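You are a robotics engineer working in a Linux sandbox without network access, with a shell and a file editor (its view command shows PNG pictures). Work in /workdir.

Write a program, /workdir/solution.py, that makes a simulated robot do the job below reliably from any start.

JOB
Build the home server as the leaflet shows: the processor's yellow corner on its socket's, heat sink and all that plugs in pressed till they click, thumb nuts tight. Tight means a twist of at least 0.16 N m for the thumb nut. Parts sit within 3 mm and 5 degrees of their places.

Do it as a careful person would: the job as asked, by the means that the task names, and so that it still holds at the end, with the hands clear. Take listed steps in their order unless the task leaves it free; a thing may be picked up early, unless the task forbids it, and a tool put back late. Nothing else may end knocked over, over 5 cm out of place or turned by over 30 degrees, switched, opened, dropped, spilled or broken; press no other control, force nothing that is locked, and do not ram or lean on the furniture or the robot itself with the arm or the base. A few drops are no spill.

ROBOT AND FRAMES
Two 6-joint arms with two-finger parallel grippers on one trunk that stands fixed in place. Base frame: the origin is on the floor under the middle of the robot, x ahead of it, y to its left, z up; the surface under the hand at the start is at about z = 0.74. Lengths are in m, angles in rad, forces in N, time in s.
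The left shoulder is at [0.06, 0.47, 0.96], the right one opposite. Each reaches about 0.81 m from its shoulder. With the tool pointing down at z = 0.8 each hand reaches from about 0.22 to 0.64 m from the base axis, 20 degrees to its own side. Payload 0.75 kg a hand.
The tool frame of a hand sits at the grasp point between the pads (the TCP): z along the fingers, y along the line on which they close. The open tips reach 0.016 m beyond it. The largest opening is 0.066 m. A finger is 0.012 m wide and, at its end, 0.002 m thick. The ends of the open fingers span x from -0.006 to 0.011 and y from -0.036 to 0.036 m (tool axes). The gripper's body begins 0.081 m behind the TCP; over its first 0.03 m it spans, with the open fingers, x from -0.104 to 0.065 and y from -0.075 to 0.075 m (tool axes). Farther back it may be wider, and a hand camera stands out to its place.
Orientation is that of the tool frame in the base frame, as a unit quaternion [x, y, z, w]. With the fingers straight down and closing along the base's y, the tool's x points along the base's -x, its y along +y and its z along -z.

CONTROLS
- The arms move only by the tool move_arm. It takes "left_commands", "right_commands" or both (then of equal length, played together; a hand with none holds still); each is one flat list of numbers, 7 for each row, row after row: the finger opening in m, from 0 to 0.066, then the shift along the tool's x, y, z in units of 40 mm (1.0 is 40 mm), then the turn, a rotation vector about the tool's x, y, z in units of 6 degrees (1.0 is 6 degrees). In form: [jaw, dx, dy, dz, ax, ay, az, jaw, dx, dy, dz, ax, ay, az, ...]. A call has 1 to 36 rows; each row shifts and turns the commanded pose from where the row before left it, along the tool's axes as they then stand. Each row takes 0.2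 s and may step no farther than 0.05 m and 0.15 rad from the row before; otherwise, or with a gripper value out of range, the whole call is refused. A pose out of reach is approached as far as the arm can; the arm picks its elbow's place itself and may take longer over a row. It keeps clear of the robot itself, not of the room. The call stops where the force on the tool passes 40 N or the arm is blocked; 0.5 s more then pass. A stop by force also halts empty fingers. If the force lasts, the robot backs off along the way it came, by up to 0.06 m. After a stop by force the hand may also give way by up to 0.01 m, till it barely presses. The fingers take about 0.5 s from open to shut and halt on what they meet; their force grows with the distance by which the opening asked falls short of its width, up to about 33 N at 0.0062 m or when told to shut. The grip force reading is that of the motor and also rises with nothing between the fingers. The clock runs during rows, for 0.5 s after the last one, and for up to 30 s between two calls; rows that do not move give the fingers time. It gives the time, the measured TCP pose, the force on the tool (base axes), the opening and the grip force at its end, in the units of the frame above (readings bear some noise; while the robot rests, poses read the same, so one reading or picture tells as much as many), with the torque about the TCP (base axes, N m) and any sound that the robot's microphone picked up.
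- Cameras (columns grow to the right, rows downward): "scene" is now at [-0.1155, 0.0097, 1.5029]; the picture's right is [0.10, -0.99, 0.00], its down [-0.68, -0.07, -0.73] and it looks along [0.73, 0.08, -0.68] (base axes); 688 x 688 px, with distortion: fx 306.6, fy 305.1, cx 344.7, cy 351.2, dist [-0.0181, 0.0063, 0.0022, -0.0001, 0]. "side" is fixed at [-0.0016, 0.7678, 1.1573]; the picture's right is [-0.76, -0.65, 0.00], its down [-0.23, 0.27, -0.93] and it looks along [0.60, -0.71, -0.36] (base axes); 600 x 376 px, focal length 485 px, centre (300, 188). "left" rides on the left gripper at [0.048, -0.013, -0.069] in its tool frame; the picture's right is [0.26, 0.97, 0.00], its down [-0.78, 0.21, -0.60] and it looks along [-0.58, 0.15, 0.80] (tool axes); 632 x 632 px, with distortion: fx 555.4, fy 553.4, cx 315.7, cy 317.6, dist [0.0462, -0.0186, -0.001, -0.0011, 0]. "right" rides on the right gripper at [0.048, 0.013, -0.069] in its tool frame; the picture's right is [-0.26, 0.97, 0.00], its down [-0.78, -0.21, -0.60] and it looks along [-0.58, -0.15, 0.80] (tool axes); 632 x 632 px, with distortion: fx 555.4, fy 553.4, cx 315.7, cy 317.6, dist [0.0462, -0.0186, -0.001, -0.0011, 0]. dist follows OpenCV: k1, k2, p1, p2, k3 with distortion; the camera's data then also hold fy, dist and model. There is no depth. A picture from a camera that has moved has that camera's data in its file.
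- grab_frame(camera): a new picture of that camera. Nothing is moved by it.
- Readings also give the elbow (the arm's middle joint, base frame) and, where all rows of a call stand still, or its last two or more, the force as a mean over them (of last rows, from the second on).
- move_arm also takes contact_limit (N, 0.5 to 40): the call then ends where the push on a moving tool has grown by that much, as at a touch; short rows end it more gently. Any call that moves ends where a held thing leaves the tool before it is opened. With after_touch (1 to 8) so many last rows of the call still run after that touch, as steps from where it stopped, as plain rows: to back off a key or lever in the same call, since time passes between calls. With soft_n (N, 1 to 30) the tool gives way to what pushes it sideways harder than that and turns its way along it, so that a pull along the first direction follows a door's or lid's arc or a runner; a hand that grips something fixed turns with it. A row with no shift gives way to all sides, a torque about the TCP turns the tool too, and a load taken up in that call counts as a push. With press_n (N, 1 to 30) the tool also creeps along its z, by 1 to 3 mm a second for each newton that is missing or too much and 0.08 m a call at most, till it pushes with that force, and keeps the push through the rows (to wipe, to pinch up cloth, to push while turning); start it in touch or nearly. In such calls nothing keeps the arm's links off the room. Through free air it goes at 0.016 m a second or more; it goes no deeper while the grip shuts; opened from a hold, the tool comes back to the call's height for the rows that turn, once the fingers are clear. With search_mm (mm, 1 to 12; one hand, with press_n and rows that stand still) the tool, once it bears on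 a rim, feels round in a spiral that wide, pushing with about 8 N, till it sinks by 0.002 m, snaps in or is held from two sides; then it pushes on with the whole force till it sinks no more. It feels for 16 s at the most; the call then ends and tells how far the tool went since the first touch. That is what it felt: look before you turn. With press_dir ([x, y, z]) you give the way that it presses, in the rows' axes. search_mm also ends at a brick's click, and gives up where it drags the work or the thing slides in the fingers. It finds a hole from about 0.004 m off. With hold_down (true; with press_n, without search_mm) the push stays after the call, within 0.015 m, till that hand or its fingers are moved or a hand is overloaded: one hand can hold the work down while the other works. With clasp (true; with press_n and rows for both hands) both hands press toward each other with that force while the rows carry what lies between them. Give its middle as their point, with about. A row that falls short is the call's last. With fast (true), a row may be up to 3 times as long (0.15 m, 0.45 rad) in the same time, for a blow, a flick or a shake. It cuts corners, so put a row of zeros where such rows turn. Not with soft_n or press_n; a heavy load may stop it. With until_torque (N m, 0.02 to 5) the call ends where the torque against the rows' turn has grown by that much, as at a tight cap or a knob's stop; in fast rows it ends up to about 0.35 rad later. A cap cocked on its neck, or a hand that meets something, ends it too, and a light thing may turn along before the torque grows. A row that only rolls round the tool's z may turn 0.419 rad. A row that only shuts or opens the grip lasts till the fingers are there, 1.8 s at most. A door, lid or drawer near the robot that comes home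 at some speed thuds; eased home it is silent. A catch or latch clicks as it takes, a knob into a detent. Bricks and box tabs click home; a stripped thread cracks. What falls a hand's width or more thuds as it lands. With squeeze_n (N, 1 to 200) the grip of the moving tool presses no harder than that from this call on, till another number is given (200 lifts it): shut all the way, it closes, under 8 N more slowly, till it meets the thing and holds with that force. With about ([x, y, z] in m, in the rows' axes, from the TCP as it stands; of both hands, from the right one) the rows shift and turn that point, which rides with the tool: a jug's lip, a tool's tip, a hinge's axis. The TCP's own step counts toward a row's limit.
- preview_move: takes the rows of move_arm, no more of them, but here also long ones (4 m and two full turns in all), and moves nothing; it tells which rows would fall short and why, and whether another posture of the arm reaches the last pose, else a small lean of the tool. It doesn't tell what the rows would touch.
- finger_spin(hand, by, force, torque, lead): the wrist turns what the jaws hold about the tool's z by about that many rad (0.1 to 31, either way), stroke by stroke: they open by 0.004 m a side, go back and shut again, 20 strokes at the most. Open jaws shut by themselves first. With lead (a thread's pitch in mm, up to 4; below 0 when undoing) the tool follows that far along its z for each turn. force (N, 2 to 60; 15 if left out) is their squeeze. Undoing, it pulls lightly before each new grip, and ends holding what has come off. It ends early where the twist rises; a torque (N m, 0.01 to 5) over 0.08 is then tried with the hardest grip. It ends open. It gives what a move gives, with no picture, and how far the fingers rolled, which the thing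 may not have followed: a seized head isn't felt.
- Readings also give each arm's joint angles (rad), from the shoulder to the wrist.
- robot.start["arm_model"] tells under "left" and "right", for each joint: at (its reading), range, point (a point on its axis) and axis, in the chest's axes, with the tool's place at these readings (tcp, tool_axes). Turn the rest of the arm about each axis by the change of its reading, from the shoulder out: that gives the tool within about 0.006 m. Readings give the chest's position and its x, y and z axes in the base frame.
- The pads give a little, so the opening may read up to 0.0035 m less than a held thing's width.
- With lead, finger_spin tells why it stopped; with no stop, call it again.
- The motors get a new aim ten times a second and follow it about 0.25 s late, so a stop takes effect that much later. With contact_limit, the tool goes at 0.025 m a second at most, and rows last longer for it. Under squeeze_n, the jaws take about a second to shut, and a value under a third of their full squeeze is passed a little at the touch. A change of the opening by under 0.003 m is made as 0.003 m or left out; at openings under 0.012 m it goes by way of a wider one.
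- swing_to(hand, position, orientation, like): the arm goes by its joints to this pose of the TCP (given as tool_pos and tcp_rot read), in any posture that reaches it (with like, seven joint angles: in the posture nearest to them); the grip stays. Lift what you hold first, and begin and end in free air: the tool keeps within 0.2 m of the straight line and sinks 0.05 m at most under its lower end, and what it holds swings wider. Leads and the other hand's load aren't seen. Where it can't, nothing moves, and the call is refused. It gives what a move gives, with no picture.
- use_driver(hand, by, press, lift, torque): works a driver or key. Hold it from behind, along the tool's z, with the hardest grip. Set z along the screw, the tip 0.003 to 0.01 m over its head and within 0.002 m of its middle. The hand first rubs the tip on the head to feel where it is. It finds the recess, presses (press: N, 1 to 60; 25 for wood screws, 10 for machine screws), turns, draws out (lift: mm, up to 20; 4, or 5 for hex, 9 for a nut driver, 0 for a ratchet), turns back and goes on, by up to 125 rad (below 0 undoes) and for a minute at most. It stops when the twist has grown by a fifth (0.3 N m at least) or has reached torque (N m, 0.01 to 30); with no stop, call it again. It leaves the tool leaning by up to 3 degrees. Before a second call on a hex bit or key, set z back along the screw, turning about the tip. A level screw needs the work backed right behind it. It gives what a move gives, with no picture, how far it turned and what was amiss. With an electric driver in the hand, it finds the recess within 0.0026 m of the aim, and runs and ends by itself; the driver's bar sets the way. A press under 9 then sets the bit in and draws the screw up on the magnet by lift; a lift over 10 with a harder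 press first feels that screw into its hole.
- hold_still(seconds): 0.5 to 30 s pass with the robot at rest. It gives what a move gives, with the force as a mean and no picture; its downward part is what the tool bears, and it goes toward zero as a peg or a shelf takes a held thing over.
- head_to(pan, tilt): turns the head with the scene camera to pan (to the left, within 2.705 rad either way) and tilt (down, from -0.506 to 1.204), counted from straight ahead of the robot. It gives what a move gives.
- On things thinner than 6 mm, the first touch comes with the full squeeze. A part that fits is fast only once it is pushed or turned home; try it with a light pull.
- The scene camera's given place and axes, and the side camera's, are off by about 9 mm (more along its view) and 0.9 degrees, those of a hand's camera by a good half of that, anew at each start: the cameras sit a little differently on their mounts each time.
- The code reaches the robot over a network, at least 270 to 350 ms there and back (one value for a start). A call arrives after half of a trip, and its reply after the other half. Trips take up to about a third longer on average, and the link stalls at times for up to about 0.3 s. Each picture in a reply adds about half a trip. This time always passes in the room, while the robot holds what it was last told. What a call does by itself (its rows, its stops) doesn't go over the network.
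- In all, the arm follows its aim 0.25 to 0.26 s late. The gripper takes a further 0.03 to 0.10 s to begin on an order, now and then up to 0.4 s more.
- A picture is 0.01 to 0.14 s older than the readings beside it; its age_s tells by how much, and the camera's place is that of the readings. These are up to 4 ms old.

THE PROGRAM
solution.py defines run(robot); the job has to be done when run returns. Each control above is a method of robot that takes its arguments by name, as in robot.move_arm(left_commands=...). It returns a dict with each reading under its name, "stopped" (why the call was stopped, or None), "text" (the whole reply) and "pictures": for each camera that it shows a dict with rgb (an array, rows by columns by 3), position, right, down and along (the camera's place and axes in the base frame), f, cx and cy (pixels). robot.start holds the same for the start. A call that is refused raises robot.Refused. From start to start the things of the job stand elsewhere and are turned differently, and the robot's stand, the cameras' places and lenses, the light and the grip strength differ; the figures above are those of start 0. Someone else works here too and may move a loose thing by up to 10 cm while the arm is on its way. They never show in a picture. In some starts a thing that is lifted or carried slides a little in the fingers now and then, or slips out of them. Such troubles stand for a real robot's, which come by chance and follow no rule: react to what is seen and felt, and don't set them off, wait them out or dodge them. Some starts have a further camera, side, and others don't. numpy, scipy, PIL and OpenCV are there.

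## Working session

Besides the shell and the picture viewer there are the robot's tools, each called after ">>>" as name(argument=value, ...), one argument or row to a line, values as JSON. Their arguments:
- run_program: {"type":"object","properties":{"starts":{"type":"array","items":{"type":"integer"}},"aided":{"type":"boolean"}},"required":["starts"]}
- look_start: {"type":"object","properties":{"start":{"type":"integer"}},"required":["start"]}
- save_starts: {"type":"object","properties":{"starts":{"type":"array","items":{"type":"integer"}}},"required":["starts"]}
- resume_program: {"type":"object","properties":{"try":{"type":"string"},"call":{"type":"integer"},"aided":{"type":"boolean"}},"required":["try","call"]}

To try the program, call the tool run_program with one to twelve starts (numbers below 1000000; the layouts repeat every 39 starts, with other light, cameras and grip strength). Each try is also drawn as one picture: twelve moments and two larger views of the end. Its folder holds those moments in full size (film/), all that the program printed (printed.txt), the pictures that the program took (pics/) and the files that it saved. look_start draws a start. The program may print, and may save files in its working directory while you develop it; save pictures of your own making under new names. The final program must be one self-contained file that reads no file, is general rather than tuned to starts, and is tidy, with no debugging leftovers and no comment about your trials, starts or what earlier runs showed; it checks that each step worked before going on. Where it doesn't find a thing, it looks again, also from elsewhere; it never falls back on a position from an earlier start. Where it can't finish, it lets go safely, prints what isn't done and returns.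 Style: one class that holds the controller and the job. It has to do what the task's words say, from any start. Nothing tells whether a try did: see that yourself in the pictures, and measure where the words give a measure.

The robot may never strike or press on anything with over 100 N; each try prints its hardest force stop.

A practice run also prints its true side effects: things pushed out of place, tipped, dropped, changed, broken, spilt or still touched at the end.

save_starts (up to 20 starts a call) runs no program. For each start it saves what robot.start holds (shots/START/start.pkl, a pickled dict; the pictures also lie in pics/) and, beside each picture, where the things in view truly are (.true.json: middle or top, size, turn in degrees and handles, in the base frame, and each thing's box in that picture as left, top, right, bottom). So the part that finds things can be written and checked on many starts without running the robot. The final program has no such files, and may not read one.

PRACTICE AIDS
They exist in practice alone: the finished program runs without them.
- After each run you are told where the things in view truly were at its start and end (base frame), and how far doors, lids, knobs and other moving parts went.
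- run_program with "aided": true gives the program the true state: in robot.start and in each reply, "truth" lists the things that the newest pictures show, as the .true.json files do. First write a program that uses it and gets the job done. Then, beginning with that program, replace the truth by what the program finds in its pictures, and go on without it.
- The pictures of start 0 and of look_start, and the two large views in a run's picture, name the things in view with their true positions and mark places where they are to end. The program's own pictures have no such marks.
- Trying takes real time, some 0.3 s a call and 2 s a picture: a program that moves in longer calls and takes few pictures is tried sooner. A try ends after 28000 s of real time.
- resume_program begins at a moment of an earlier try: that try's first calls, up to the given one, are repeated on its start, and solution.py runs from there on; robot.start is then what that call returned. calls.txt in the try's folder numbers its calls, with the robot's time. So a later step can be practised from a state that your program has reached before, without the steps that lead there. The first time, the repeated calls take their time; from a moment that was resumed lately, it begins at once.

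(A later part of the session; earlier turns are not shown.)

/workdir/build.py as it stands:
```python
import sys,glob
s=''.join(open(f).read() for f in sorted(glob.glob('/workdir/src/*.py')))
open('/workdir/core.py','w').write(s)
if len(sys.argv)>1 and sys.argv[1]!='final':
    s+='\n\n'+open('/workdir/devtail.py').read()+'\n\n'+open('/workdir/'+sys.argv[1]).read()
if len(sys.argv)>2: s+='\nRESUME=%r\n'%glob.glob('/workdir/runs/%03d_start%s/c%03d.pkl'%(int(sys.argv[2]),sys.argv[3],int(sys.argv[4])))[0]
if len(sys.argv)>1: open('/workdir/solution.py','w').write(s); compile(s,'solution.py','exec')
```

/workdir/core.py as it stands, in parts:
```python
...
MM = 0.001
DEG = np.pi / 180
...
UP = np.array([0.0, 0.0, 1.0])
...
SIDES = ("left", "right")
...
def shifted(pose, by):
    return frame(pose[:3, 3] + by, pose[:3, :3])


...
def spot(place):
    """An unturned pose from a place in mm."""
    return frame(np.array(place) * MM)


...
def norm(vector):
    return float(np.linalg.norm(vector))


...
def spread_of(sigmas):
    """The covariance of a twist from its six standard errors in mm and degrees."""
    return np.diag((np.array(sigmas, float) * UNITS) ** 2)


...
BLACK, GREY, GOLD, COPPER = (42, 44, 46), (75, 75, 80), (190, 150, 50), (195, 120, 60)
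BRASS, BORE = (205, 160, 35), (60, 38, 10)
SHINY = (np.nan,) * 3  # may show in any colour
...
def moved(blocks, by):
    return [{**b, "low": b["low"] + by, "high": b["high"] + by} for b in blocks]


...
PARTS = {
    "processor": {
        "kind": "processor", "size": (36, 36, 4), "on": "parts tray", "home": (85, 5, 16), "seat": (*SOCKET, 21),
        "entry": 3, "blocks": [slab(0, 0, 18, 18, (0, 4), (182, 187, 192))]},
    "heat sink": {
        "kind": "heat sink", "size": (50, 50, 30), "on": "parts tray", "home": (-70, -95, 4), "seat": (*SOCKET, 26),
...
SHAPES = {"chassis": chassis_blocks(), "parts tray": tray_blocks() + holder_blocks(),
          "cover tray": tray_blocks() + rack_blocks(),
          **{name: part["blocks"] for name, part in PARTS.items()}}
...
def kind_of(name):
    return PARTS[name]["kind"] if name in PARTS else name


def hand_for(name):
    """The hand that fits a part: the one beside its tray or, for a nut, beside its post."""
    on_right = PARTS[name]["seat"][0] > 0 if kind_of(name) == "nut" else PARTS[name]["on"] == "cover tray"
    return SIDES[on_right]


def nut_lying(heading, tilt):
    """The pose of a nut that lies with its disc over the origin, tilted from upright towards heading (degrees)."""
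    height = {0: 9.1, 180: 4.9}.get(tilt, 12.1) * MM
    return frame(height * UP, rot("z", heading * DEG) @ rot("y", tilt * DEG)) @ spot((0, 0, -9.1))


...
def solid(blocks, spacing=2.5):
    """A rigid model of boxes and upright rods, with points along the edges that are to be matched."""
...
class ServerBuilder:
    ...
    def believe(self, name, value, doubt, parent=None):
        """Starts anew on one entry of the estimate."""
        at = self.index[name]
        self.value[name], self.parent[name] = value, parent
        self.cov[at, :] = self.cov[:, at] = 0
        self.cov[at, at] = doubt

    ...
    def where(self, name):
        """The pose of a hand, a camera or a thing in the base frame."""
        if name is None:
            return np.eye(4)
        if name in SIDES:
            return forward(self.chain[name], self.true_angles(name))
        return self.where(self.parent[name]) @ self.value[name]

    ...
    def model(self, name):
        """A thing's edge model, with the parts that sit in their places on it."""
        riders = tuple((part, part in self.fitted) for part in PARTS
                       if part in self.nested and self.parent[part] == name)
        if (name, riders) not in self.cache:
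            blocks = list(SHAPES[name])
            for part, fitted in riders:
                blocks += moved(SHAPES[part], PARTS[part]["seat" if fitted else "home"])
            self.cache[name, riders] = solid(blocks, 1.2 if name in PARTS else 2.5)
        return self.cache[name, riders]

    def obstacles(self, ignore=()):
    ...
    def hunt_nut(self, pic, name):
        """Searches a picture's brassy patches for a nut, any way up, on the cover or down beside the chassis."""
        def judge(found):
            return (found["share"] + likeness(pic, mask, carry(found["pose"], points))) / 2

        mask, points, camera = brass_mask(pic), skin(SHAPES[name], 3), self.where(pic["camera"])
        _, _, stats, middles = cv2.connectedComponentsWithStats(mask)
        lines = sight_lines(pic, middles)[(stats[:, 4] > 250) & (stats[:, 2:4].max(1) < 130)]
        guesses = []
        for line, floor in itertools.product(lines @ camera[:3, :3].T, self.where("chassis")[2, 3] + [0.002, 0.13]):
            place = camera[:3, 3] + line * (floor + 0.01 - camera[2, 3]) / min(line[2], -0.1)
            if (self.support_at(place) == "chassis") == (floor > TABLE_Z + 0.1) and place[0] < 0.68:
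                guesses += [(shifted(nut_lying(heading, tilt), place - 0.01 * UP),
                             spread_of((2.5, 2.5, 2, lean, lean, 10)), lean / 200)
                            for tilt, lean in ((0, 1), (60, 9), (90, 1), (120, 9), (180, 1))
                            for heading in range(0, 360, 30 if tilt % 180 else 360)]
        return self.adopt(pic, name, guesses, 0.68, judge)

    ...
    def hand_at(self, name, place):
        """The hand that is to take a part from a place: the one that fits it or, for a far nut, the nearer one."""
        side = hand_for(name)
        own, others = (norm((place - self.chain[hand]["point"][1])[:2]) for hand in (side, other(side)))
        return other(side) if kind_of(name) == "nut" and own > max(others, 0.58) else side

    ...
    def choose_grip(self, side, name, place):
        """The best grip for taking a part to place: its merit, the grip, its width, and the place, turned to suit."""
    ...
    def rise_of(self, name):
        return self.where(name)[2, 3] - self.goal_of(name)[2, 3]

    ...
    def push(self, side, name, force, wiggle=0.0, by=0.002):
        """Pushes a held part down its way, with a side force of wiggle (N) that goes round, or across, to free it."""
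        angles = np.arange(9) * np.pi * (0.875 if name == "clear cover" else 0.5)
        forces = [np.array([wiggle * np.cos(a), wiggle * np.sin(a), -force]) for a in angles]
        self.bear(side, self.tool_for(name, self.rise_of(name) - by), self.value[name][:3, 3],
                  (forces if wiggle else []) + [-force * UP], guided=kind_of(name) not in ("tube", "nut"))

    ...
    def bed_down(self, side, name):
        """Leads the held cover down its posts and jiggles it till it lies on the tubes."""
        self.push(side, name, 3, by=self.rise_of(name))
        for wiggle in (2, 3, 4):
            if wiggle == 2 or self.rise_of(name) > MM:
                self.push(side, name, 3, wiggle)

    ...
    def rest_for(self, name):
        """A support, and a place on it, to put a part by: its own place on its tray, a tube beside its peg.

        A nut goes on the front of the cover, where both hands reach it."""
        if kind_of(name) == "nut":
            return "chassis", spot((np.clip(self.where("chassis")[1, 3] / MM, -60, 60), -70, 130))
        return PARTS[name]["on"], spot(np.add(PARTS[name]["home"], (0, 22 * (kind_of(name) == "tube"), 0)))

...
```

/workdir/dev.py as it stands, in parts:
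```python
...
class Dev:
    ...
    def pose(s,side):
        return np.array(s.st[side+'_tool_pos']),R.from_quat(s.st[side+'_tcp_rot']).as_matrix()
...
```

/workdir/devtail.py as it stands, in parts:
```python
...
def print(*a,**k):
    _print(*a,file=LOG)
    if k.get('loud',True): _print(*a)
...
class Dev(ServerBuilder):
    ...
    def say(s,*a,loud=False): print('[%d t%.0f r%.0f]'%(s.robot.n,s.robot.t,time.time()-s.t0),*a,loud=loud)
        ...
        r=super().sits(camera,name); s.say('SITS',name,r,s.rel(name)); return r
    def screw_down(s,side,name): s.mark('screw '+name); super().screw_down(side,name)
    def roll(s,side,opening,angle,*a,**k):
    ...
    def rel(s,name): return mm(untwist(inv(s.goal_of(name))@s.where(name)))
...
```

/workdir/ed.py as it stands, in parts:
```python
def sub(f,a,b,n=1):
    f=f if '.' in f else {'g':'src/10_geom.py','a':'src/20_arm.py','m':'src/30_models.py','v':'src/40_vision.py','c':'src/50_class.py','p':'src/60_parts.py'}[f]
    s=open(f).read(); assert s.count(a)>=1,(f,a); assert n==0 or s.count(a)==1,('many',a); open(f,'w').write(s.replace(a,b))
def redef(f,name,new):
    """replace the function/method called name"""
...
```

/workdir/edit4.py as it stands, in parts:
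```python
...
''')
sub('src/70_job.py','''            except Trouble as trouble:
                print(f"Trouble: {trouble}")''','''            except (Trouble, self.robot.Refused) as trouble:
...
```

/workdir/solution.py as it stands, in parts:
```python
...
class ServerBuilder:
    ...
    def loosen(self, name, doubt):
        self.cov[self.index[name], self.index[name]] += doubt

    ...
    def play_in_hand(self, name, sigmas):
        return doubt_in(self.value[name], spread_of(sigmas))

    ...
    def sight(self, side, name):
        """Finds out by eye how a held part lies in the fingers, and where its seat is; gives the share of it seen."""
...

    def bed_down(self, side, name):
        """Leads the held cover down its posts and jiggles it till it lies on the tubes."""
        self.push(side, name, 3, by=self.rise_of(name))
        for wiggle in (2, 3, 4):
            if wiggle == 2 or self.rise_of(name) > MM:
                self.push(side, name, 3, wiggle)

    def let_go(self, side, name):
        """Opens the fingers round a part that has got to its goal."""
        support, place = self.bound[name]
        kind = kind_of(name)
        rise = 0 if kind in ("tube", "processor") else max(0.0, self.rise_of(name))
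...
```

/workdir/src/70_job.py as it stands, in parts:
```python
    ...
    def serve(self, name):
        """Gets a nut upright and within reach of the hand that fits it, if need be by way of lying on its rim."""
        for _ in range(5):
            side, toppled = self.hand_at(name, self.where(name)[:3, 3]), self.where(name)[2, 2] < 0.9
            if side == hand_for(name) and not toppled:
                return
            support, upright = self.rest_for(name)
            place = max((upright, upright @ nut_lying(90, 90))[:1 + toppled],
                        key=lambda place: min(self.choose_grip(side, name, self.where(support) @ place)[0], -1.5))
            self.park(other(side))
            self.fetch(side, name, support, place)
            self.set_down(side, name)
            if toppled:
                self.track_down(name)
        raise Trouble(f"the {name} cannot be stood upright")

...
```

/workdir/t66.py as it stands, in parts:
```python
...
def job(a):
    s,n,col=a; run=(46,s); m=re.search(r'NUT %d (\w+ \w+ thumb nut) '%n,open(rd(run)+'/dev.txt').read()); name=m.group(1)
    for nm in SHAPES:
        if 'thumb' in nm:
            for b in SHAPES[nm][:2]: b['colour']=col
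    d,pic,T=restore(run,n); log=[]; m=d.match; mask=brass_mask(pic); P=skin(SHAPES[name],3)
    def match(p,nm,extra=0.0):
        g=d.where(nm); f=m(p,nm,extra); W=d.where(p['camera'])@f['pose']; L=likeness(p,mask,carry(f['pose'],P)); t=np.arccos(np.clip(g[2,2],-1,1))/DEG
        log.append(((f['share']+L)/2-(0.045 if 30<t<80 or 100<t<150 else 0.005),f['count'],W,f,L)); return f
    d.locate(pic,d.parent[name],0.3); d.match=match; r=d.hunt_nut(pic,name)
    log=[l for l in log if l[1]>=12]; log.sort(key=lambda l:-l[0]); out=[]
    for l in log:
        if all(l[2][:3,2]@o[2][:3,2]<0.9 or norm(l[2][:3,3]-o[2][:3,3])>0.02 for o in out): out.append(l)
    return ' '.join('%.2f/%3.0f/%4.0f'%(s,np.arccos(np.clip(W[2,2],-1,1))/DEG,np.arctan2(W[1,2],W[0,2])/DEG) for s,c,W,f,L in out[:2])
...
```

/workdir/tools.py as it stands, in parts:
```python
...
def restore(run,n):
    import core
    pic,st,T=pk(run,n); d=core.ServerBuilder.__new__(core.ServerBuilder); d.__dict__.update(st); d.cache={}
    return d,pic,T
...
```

```bash
cat /tmp/bash_jobs.1000/80cb906bfc02/stdout
```

```text
(233, 143) 0.84/ 90/ -95 0.68/ 90/  86  |  0.81/ 90/ -95 0.59/ 90/  90  |  0.79/ 90/ -95 0.58/ 90/  90
(233, 149) 0.63/ 90/   2 0.61/ 89/-177  |  0.64/ 89/  -0 0.61/ 90/-178  |  0.69/ 89/  -0 0.65/ 89/-176
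(233, 158) 0.67/ 90/   2 0.64/ 90/-178  |  0.69/ 89/   0 0.64/ 90/-179  |  0.73/ 90/  -1 0.66/ 90/-178
(233, 188) 0.81/139/-179 0.66/ 90/-179  |  0.67/ 90/-179 0.65/127/ 174  |  0.67/ 90/-179 0.66/127/ 174
(233, 192) 0.64/ 90/  -4 0.63/ 89/ 175  |  0.70/ 90/  -1 0.67/ 90/ 178  |  0.78/ 90/  -2 0.75/ 90/ 177
(233, 193) 0.38/ 90/ 175 0.37/ 90/ -33  |  0.43/106/ -56 0.41/ 91/  47  |  0.44/106/ -54 0.43/120/  10
(234, 196) 0.87/180/ 135 0.71/  0/-122  |  0.85/180/ 111 0.68/ 69/ 173  |  0.82/180/ 112 0.69/123/ -14
(234, 200) 0.64/ 89/ 178 0.64/ 90/   8  |  0.69/ 90/-180 0.68/ 90/   1  |  0.77/ 90/   1 0.72/ 90/-179
(234, 202) 0.63/ 90/   9 0.63/ 89/ 177  |  0.69/ 90/ 179 0.66/ 90/   1  |  0.76/ 90/   0 0.75/ 90/ 180
(234, 203) 0.51/ 55/  -9 0.50/ 82/  -1  |  0.50/ 91/-179 0.50/ 84/  -1  |  0.55/ 90/  -0 0.54/ 91/-179
(234, 204) 0.63/ 90/   1 0.60/ 80/ 177  |  0.67/ 90/  -1 0.62/ 81/ 175  |  0.68/ 90/  -1 0.63/ 80/ 174
(240, 191) 0.77/180/ -17 0.75/  0/  53  |  0.75/180/ -18 0.75/  0/  55  |  0.73/  0/  45 0.71/180/ -67
(240, 194) 0.69/ 90/ 173 0.65/ 90/  -9  |  0.70/ 90/ 174 0.65/ 90/  -8  |  0.72/ 90/ 174 0.67/ 90/  -8
(240, 195) 0.66/ 90/ 177 0.61/113/ 159  |  0.69/ 90/ 176 0.61/113/ 158  |  0.70/ 90/ 176 0.63/ 90/  -6
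(240, 215) 0.69/128/-158 0.68/ 90/ 174  |  0.73/ 91/ 178 0.70/129/-159  |  0.79/ 90/ 176 0.70/129/-159
(240, 233) 0.82/ 21/   6 0.74/ 90/ -25  |  0.78/ 21/   7 0.73/ 90/ -26  |  0.75/ 21/   7 0.75/ 90/ -26
(242, 191) 0.72/ 42/   1 0.59/135/-178  |  0.73/ 50/   3 0.52/117/ 178  |  0.73/ 51/   4 0.59/123/ 165
(245, 210) 0.89/180/ 160 0.69/ 35/-165  |  0.87/180/-111 0.72/ 69/ 166  |  0.85/180/-131 0.73/ 68/ 162
(245, 219) 0.66/ 90/ 172 0.66/127/-158  |  0.69/ 90/ 176 0.69/ 45/  33  |  0.76/ 89/  -4 0.76/ 89/ 176
(245, 220) 0.41/ 73/ -52 0.39/ 90/ -74  |  0.44/ 72/ -53 0.39/109/ -53  |  0.44/ 64/ -53 0.42/108/ -52
(245, 221) 0.18/180/ -30  |  0.20/180/ 171  |  
(245, 226) 0.91/180/ -42 0.80/  0/ -50  |  0.90/180/ -80 0.77/  0/  70  |  0.87/179/ -75 0.79/  1/  93
(245, 230) 0.68/ 44/  32 0.67/ 90/ 173  |  0.70/ 90/ 174 0.69/ 89/  -3  |  0.78/ 89/  -5 0.77/ 90/ 176
(245, 238) 0.69/ 90/ 175 0.66/ 89/  -1  |  0.70/ 90/ 174 0.70/ 89/  -3  |  0.80/ 90/  -3 0.79/ 90/ 175
(250, 211) 0.89/ 90/ 143 0.78/ 89/ -36  |  0.89/ 90/ 145 0.79/ 90/ -37  |  0.88/ 90/ 144 0.81/ 89/ -35
(250, 215) 0.65/ 90/  -1 0.63/ 89/ 175  |  0.70/ 90/  -1 0.68/ 90/ 178  |  0.79/ 90/  -2 0.76/ 91/ 178
(261, 167) 0.83/147/ 178 0.65/ 90/ -11  |  0.66/ 90/ -11 0.65/102/ 174  |  0.66/102/ 174 0.65/ 90/  -9
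(261, 168) 0.64/ 65/  -3 0.63/ 90/ -11  |  0.66/ 79/  -2 0.63/ 90/ 175  |  0.67/102/ 175 0.66/ 79/  -2
(261, 172) 0.70/ 88/  -3 0.66/ 90/-178  |  0.79/ 90/  -1 0.74/ 90/-179  |  0.84/ 90/  -0 0.80/ 90/-179
(212, 141) 0.87/  0/ -91 0.78/161/ -39  |  0.87/  0/ 165 0.78/161/ -39  |  0.85/  0/ 153 0.73/159/ -41
(212, 160) 0.72/ 90/  -2 0.65/ 53/ -35  |  0.74/ 90/  -2 0.66/ 90/ 179  |  0.77/ 90/  -2 0.69/ 90/ 179
(212, 164) 0.91/  0/ -92 0.72/180/  21  |  0.85/  0/ -38 0.70/180/ -41  |  0.80/  0/  71 0.71/180/ -84
```

```bash
cd /workdir && cat > t67.py <<'E'
from tools import *
from core import *
d,pic,T=restore((46,261),187); name='near left thumb nut'; print(d.where('chassis')[:3,3])
for X in (-60,-70,-80):
    d.believe(name,spot((X,-70,130)),spread_of([1]*6),'chassis'); P=d.where(name)[:3,3]
    for side in SIDES:
        r=d.choose_grip(side,name,d.where('chassis')@spot(PARTS[name]['seat']) if side=='left' else d.where(name)); print(X,side,'%.3f'%norm((P-d.chain[side]['point'][1])[:2]),'%.2f'%r[0],'tilt %.0f'%(np.arccos(-r[1][2,2])/DEG))
E
python3 t67.py
```

```text
[ 0.44670957 -0.09587461  0.74111407]
-60 left 0.597 0.92 tilt 16
-60 right 0.536 0.94 tilt 0
-70 left 0.589 0.80 tilt 8
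-70 right 0.544 0.94 tilt 0
-80 left 0.580 0.93 tilt 8
-80 right 0.552 0.94 tilt 0
```

```bash
cd /workdir && cp -r src old/src_046 && cat ed.py && python3 - <<'E'
from ed import *
sub('src/70_job.py','''            side, toppled = self.hand_at(name, self.where(name)[:3, 3]), self.where(name)[2, 2] < 0.9
            if side == hand_for(name) and not toppled:
                return
            support, upright = self.rest_for(name)
            place = max((upright, upright @ nut_lying(90, 90))[:1 + toppled],
                        key=lambda place: min(self.choose_grip(side, name, self.where(support) @ place)[0], -1.5))
''','''            side, toppled = self.hand_at(name, self.where(name)[:3, 3]), self.where(name)[2, 2] < 0.9
            if not toppled and (side == own or self.choose_grip(own, name, seat)[0] > 0):
                return
            support, place = self.rest_for(name)
            if toppled and self.choose_grip(side, name, self.where(support) @ place)[0] < -1.5:
                place = place @ nut_lying(90, 90)
''')
sub('src/70_job.py','''if need be by way of lying on its rim."""
''','''if need be by way of lying on its rim."""
        own, seat = hand_for(name), self.where("chassis") @ spot(PARTS[name]["seat"])
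''')
sub('m','BRASS, BORE = (205, 160, 35), (60, 38, 10)','BRASS, SHADED_BRASS, BORE = (205, 160, 35), (90, 60, 12), (60, 38, 10)')
sub('c','''        """A thing's edge model, with the parts that sit in their places on it."""
        riders = tuple((part, part in self.fitted) for part in PARTS
                       if part in self.nested and self.parent[part] == name)
        if (name, riders) not in self.cache:
            blocks = list(SHAPES[name])
            for part, fitted in riders:
                blocks += moved(SHAPES[part], PARTS[part]["seat" if fitted else "home"])
            self.cache[name, riders] = solid(blocks, 1.2 if name in PARTS else 2.5)
        return self.cache[name, riders]
''','''        """A thing's edge model, with the parts that sit in their places on it; a nut on its rim has dark faces."""
        riders = tuple((part, part in self.fitted) for part in PARTS
                       if part in self.nested and self.parent[part] == name)
        shaded = kind_of(name) == "nut" and abs(self.where(name)[2, 2]) < 0.3
        if (name, riders, shaded) not in self.cache:
            blocks = [{**b, "colour": SHADED_BRASS} if shaded and b["colour"] == BRASS else b for b in SHAPES[name]]
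            for part, fitted in riders:
                blocks += moved(SHAPES[part], PARTS[part]["seat" if fitted else "home"])
            self.cache[name, riders, shaded] = solid(blocks, 1.2 if name in PARTS else 2.5)
        return self.cache[name, riders, shaded]
''')
sub('c','''        guesses = []
        for line, floor''','''        stances = [(nut_lying(heading, tilt), lean) for tilt, lean in ((0, 1), (60, 9), (90, 1), (120, 9), (180, 1))
                   for heading in range(0, 360, 30 if tilt % 180 else 360)]
        expected, guesses = self.where(name)[:3, 2], []
        for line, floor''')
sub('c','''                guesses += [(shifted(nut_lying(heading, tilt), place - 0.01 * UP),
                             spread_of((2.5, 2.5, 2, lean, lean, 10)), lean / 200)
                            for tilt, lean in ((0, 1), (60, 9), (90, 1), (120, 9), (180, 1))
                            for heading in range(0, 360, 30 if tilt % 180 else 360)]
''','''                guesses += [(shifted(pose, place - 0.01 * UP), spread_of((2.5, 2.5, 2, lean, lean, 10)),
                             lean / 200 - 0.035 * (pose[:3, 2] @ expected > 0.9)) for pose, lean in stances]
''')
sub('p','''        """Leads the held cover down its posts and jiggles it till it lies on the tubes."""
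        self.push(side, name, 3, by=self.rise_of(name))
        for wiggle in (2, 3, 4):
            if wiggle == 2 or self.rise_of(name) > MM:
''','''        """Leads the held cover down its posts and jiggles it off their shoulders, onto the tubes."""
        self.push(side, name, 3, by=self.rise_of(name))
        for wiggle in (2, 4, 3):
            if wiggle != 3 or self.rise_of(name) > MM:
''')
E
grep -n "hunt(pic" src/*.py | head; python3 build.py; sed -i 's/^    for nm in SHAPES:/    for nm in ():/' t66.py; sed -i 's/(0.045 if 30<t<80 or 100<t<150 else 0.005)/(0.045 if 30<t<80 or 100<t<150 else 0.005)+0.035*(g[:3,2]@E>0.9)/; s/    d,pic,T=restore(run,n); log=\[\];/    d,pic,T=restore(run,n); E=d.where(name)[:3,2]; log=[];/' t66.py; time python3 t66.py "[0]"
```

```text
def sub(f,a,b,n=1):
    f=f if '.' in f else {'g':'src/10_geom.py','a':'src/20_arm.py','m':'src/30_models.py','v':'src/40_vision.py','c':'src/50_class.py','p':'src/60_parts.py'}[f]
    s=open(f).read(); assert s.count(a)>=1,(f,a); assert n==0 or s.count(a)==1,('many',a); open(f,'w').write(s.replace(a,b))
def redef(f,name,new):
    """replace the function/method called name"""
    import re
    f=f if '.' in f else {'g':'src/10_geom.py','a':'src/20_arm.py','m':'src/30_models.py','v':'src/40_vision.py','c':'src/50_class.py','p':'src/60_parts.py'}[f]
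    L=open(f).read().split('\n'); i=[k for k,l in enumerate(L) if re.match(r'\s*def %s\('%name,l)]; assert len(i)==1,(name,i); i=i[0]
    ind=len(L[i])-len(L[i].lstrip()); j=i+1
    while j<len(L) and (not L[j].strip() or len(L[j])-len(L[j].lstrip())>ind): j+=1
    while not L[j-1].strip(): j-=1
    L[i:j]=new.strip('\n').split('\n') if new.strip() else []
    if not new.strip():
        while i<len(L)-1 and not L[i].strip(): del L[i]
    open(f,'w').write('\n'.join(L))
src/50_class.py:267:        return self.hunt(pic, name, self.where(name), 0.11, max(share + 0.12, plain - 0.05), 30 * DEG) or share > 0
src/55_stage.py:15:            if self.hunt(pic, "chassis", lying(0.47, 0, 0), 0.22) and all(
src/55_stage.py:16:                    self.hunt(pic, tray, lying(0.47, self.where("chassis")[1, 3] + aside, 0), 0.2)
src/55_stage.py:60:        return share > 0.65 or self.hunt(pic, name, self.where(name), 0.14, max(share + 0.1, 0.5)) or share > 0
(233, 143) 0.80/ 90/ -96 0.68/ 90/  85
(233, 149) 0.70/ 90/   2 0.65/ 89/-176
(233, 158) 0.76/ 90/  -0 0.66/ 90/-178
(233, 188) 0.81/139/-179 0.66/ 90/-179
(233, 192) 0.82/ 90/  -2 0.75/ 90/ 177
(233, 193) 0.42/ 91/  17 0.39/ 90/ -36
(234, 196) 0.87/180/ 135 0.75/  0/-122
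(234, 200) 0.81/ 90/   0 0.72/ 90/-179
(234, 202) 0.81/ 90/   0 0.75/ 90/ 180
(234, 203) 0.58/ 90/  -0 0.54/ 91/-179
(234, 204) 0.71/ 90/  -0 0.61/ 90/ 162
(240, 191) 0.78/  0/  53 0.77/180/ -17
(240, 194) 0.72/ 90/ 174 0.71/ 90/  -8
(240, 195) 0.74/ 90/ 176 0.63/ 90/  -6
(240, 215) 0.82/ 90/ 176 0.69/128/-158
(240, 233) 0.82/ 21/   6 0.75/ 90/ -26
(242, 191) 0.72/ 42/   1 0.59/135/-178
(245, 210) 0.89/180/ 160 0.72/  0/ 178
(245, 219) 0.80/ 89/  -4 0.76/ 90/ 175
(245, 220) 0.45/ 91/ -16 0.41/ 73/ -52
(245, 221) 0.18/180/ -30
(245, 226) 0.91/180/ -42 0.84/  0/ -50
(245, 230) 0.81/ 89/  -5 0.77/ 90/ 173
(245, 238) 0.83/ 90/  -3 0.79/ 90/ 175
(250, 211) 0.88/ 90/ 144 0.81/ 89/ -35
(250, 215) 0.82/ 90/  -2 0.76/ 91/ 178
(261, 167) 0.83/147/ 178 0.66/ 90/ -11
(261, 168) 0.64/ 90/  -7 0.64/ 90/-171
(261, 172) 0.88/ 90/   0 0.80/ 90/-179
(212, 141) 0.90/  0/ -91 0.78/161/ -39
(212, 160) 0.80/ 90/  -1 0.69/ 90/ 179
(212, 164) 0.94/  0/ -92 0.72/180/  21
real	4m31.544s
user	8m37.416s
sys	0m6.973s
```

```bash
cd /workdir && python3 - <<'E'
from ed import *
redef('p','bed_down','''
    def bed_down(self, side, name):
        """Leads the held cover down its posts and jiggles it off their shoulders till it is seen on the tubes."""
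        self.push(side, name, 3, by=self.rise_of(name))
        for wiggle in (2, 3, 4, 5, 4):
            self.push(side, name, 3, wiggle)
            self.loosen(name, self.play_in_hand(name, (1, 0.5, 2, 0.5, 1, 0.5)))
            self.sight(side, name)
            if self.rise_of(name) < 1.1 * MM:
                return
''')
sub('devtail.py','''    def screw_down(s''','''    def sight(s,side,name):
        r=super().sight(side,name); s.say('SIGHT %.2f'%r,name,s.rel(name)); return r
    def screw_down(s''')
E
cat e10.py; python3 build.py e10.py && python3 -c "import ast;ast.parse(open('solution.py').read())" && df -h /workdir | tail -1
```

```text
def experiment(d): d.build()
/dev/vda        252G   18G   64G  22% /
```

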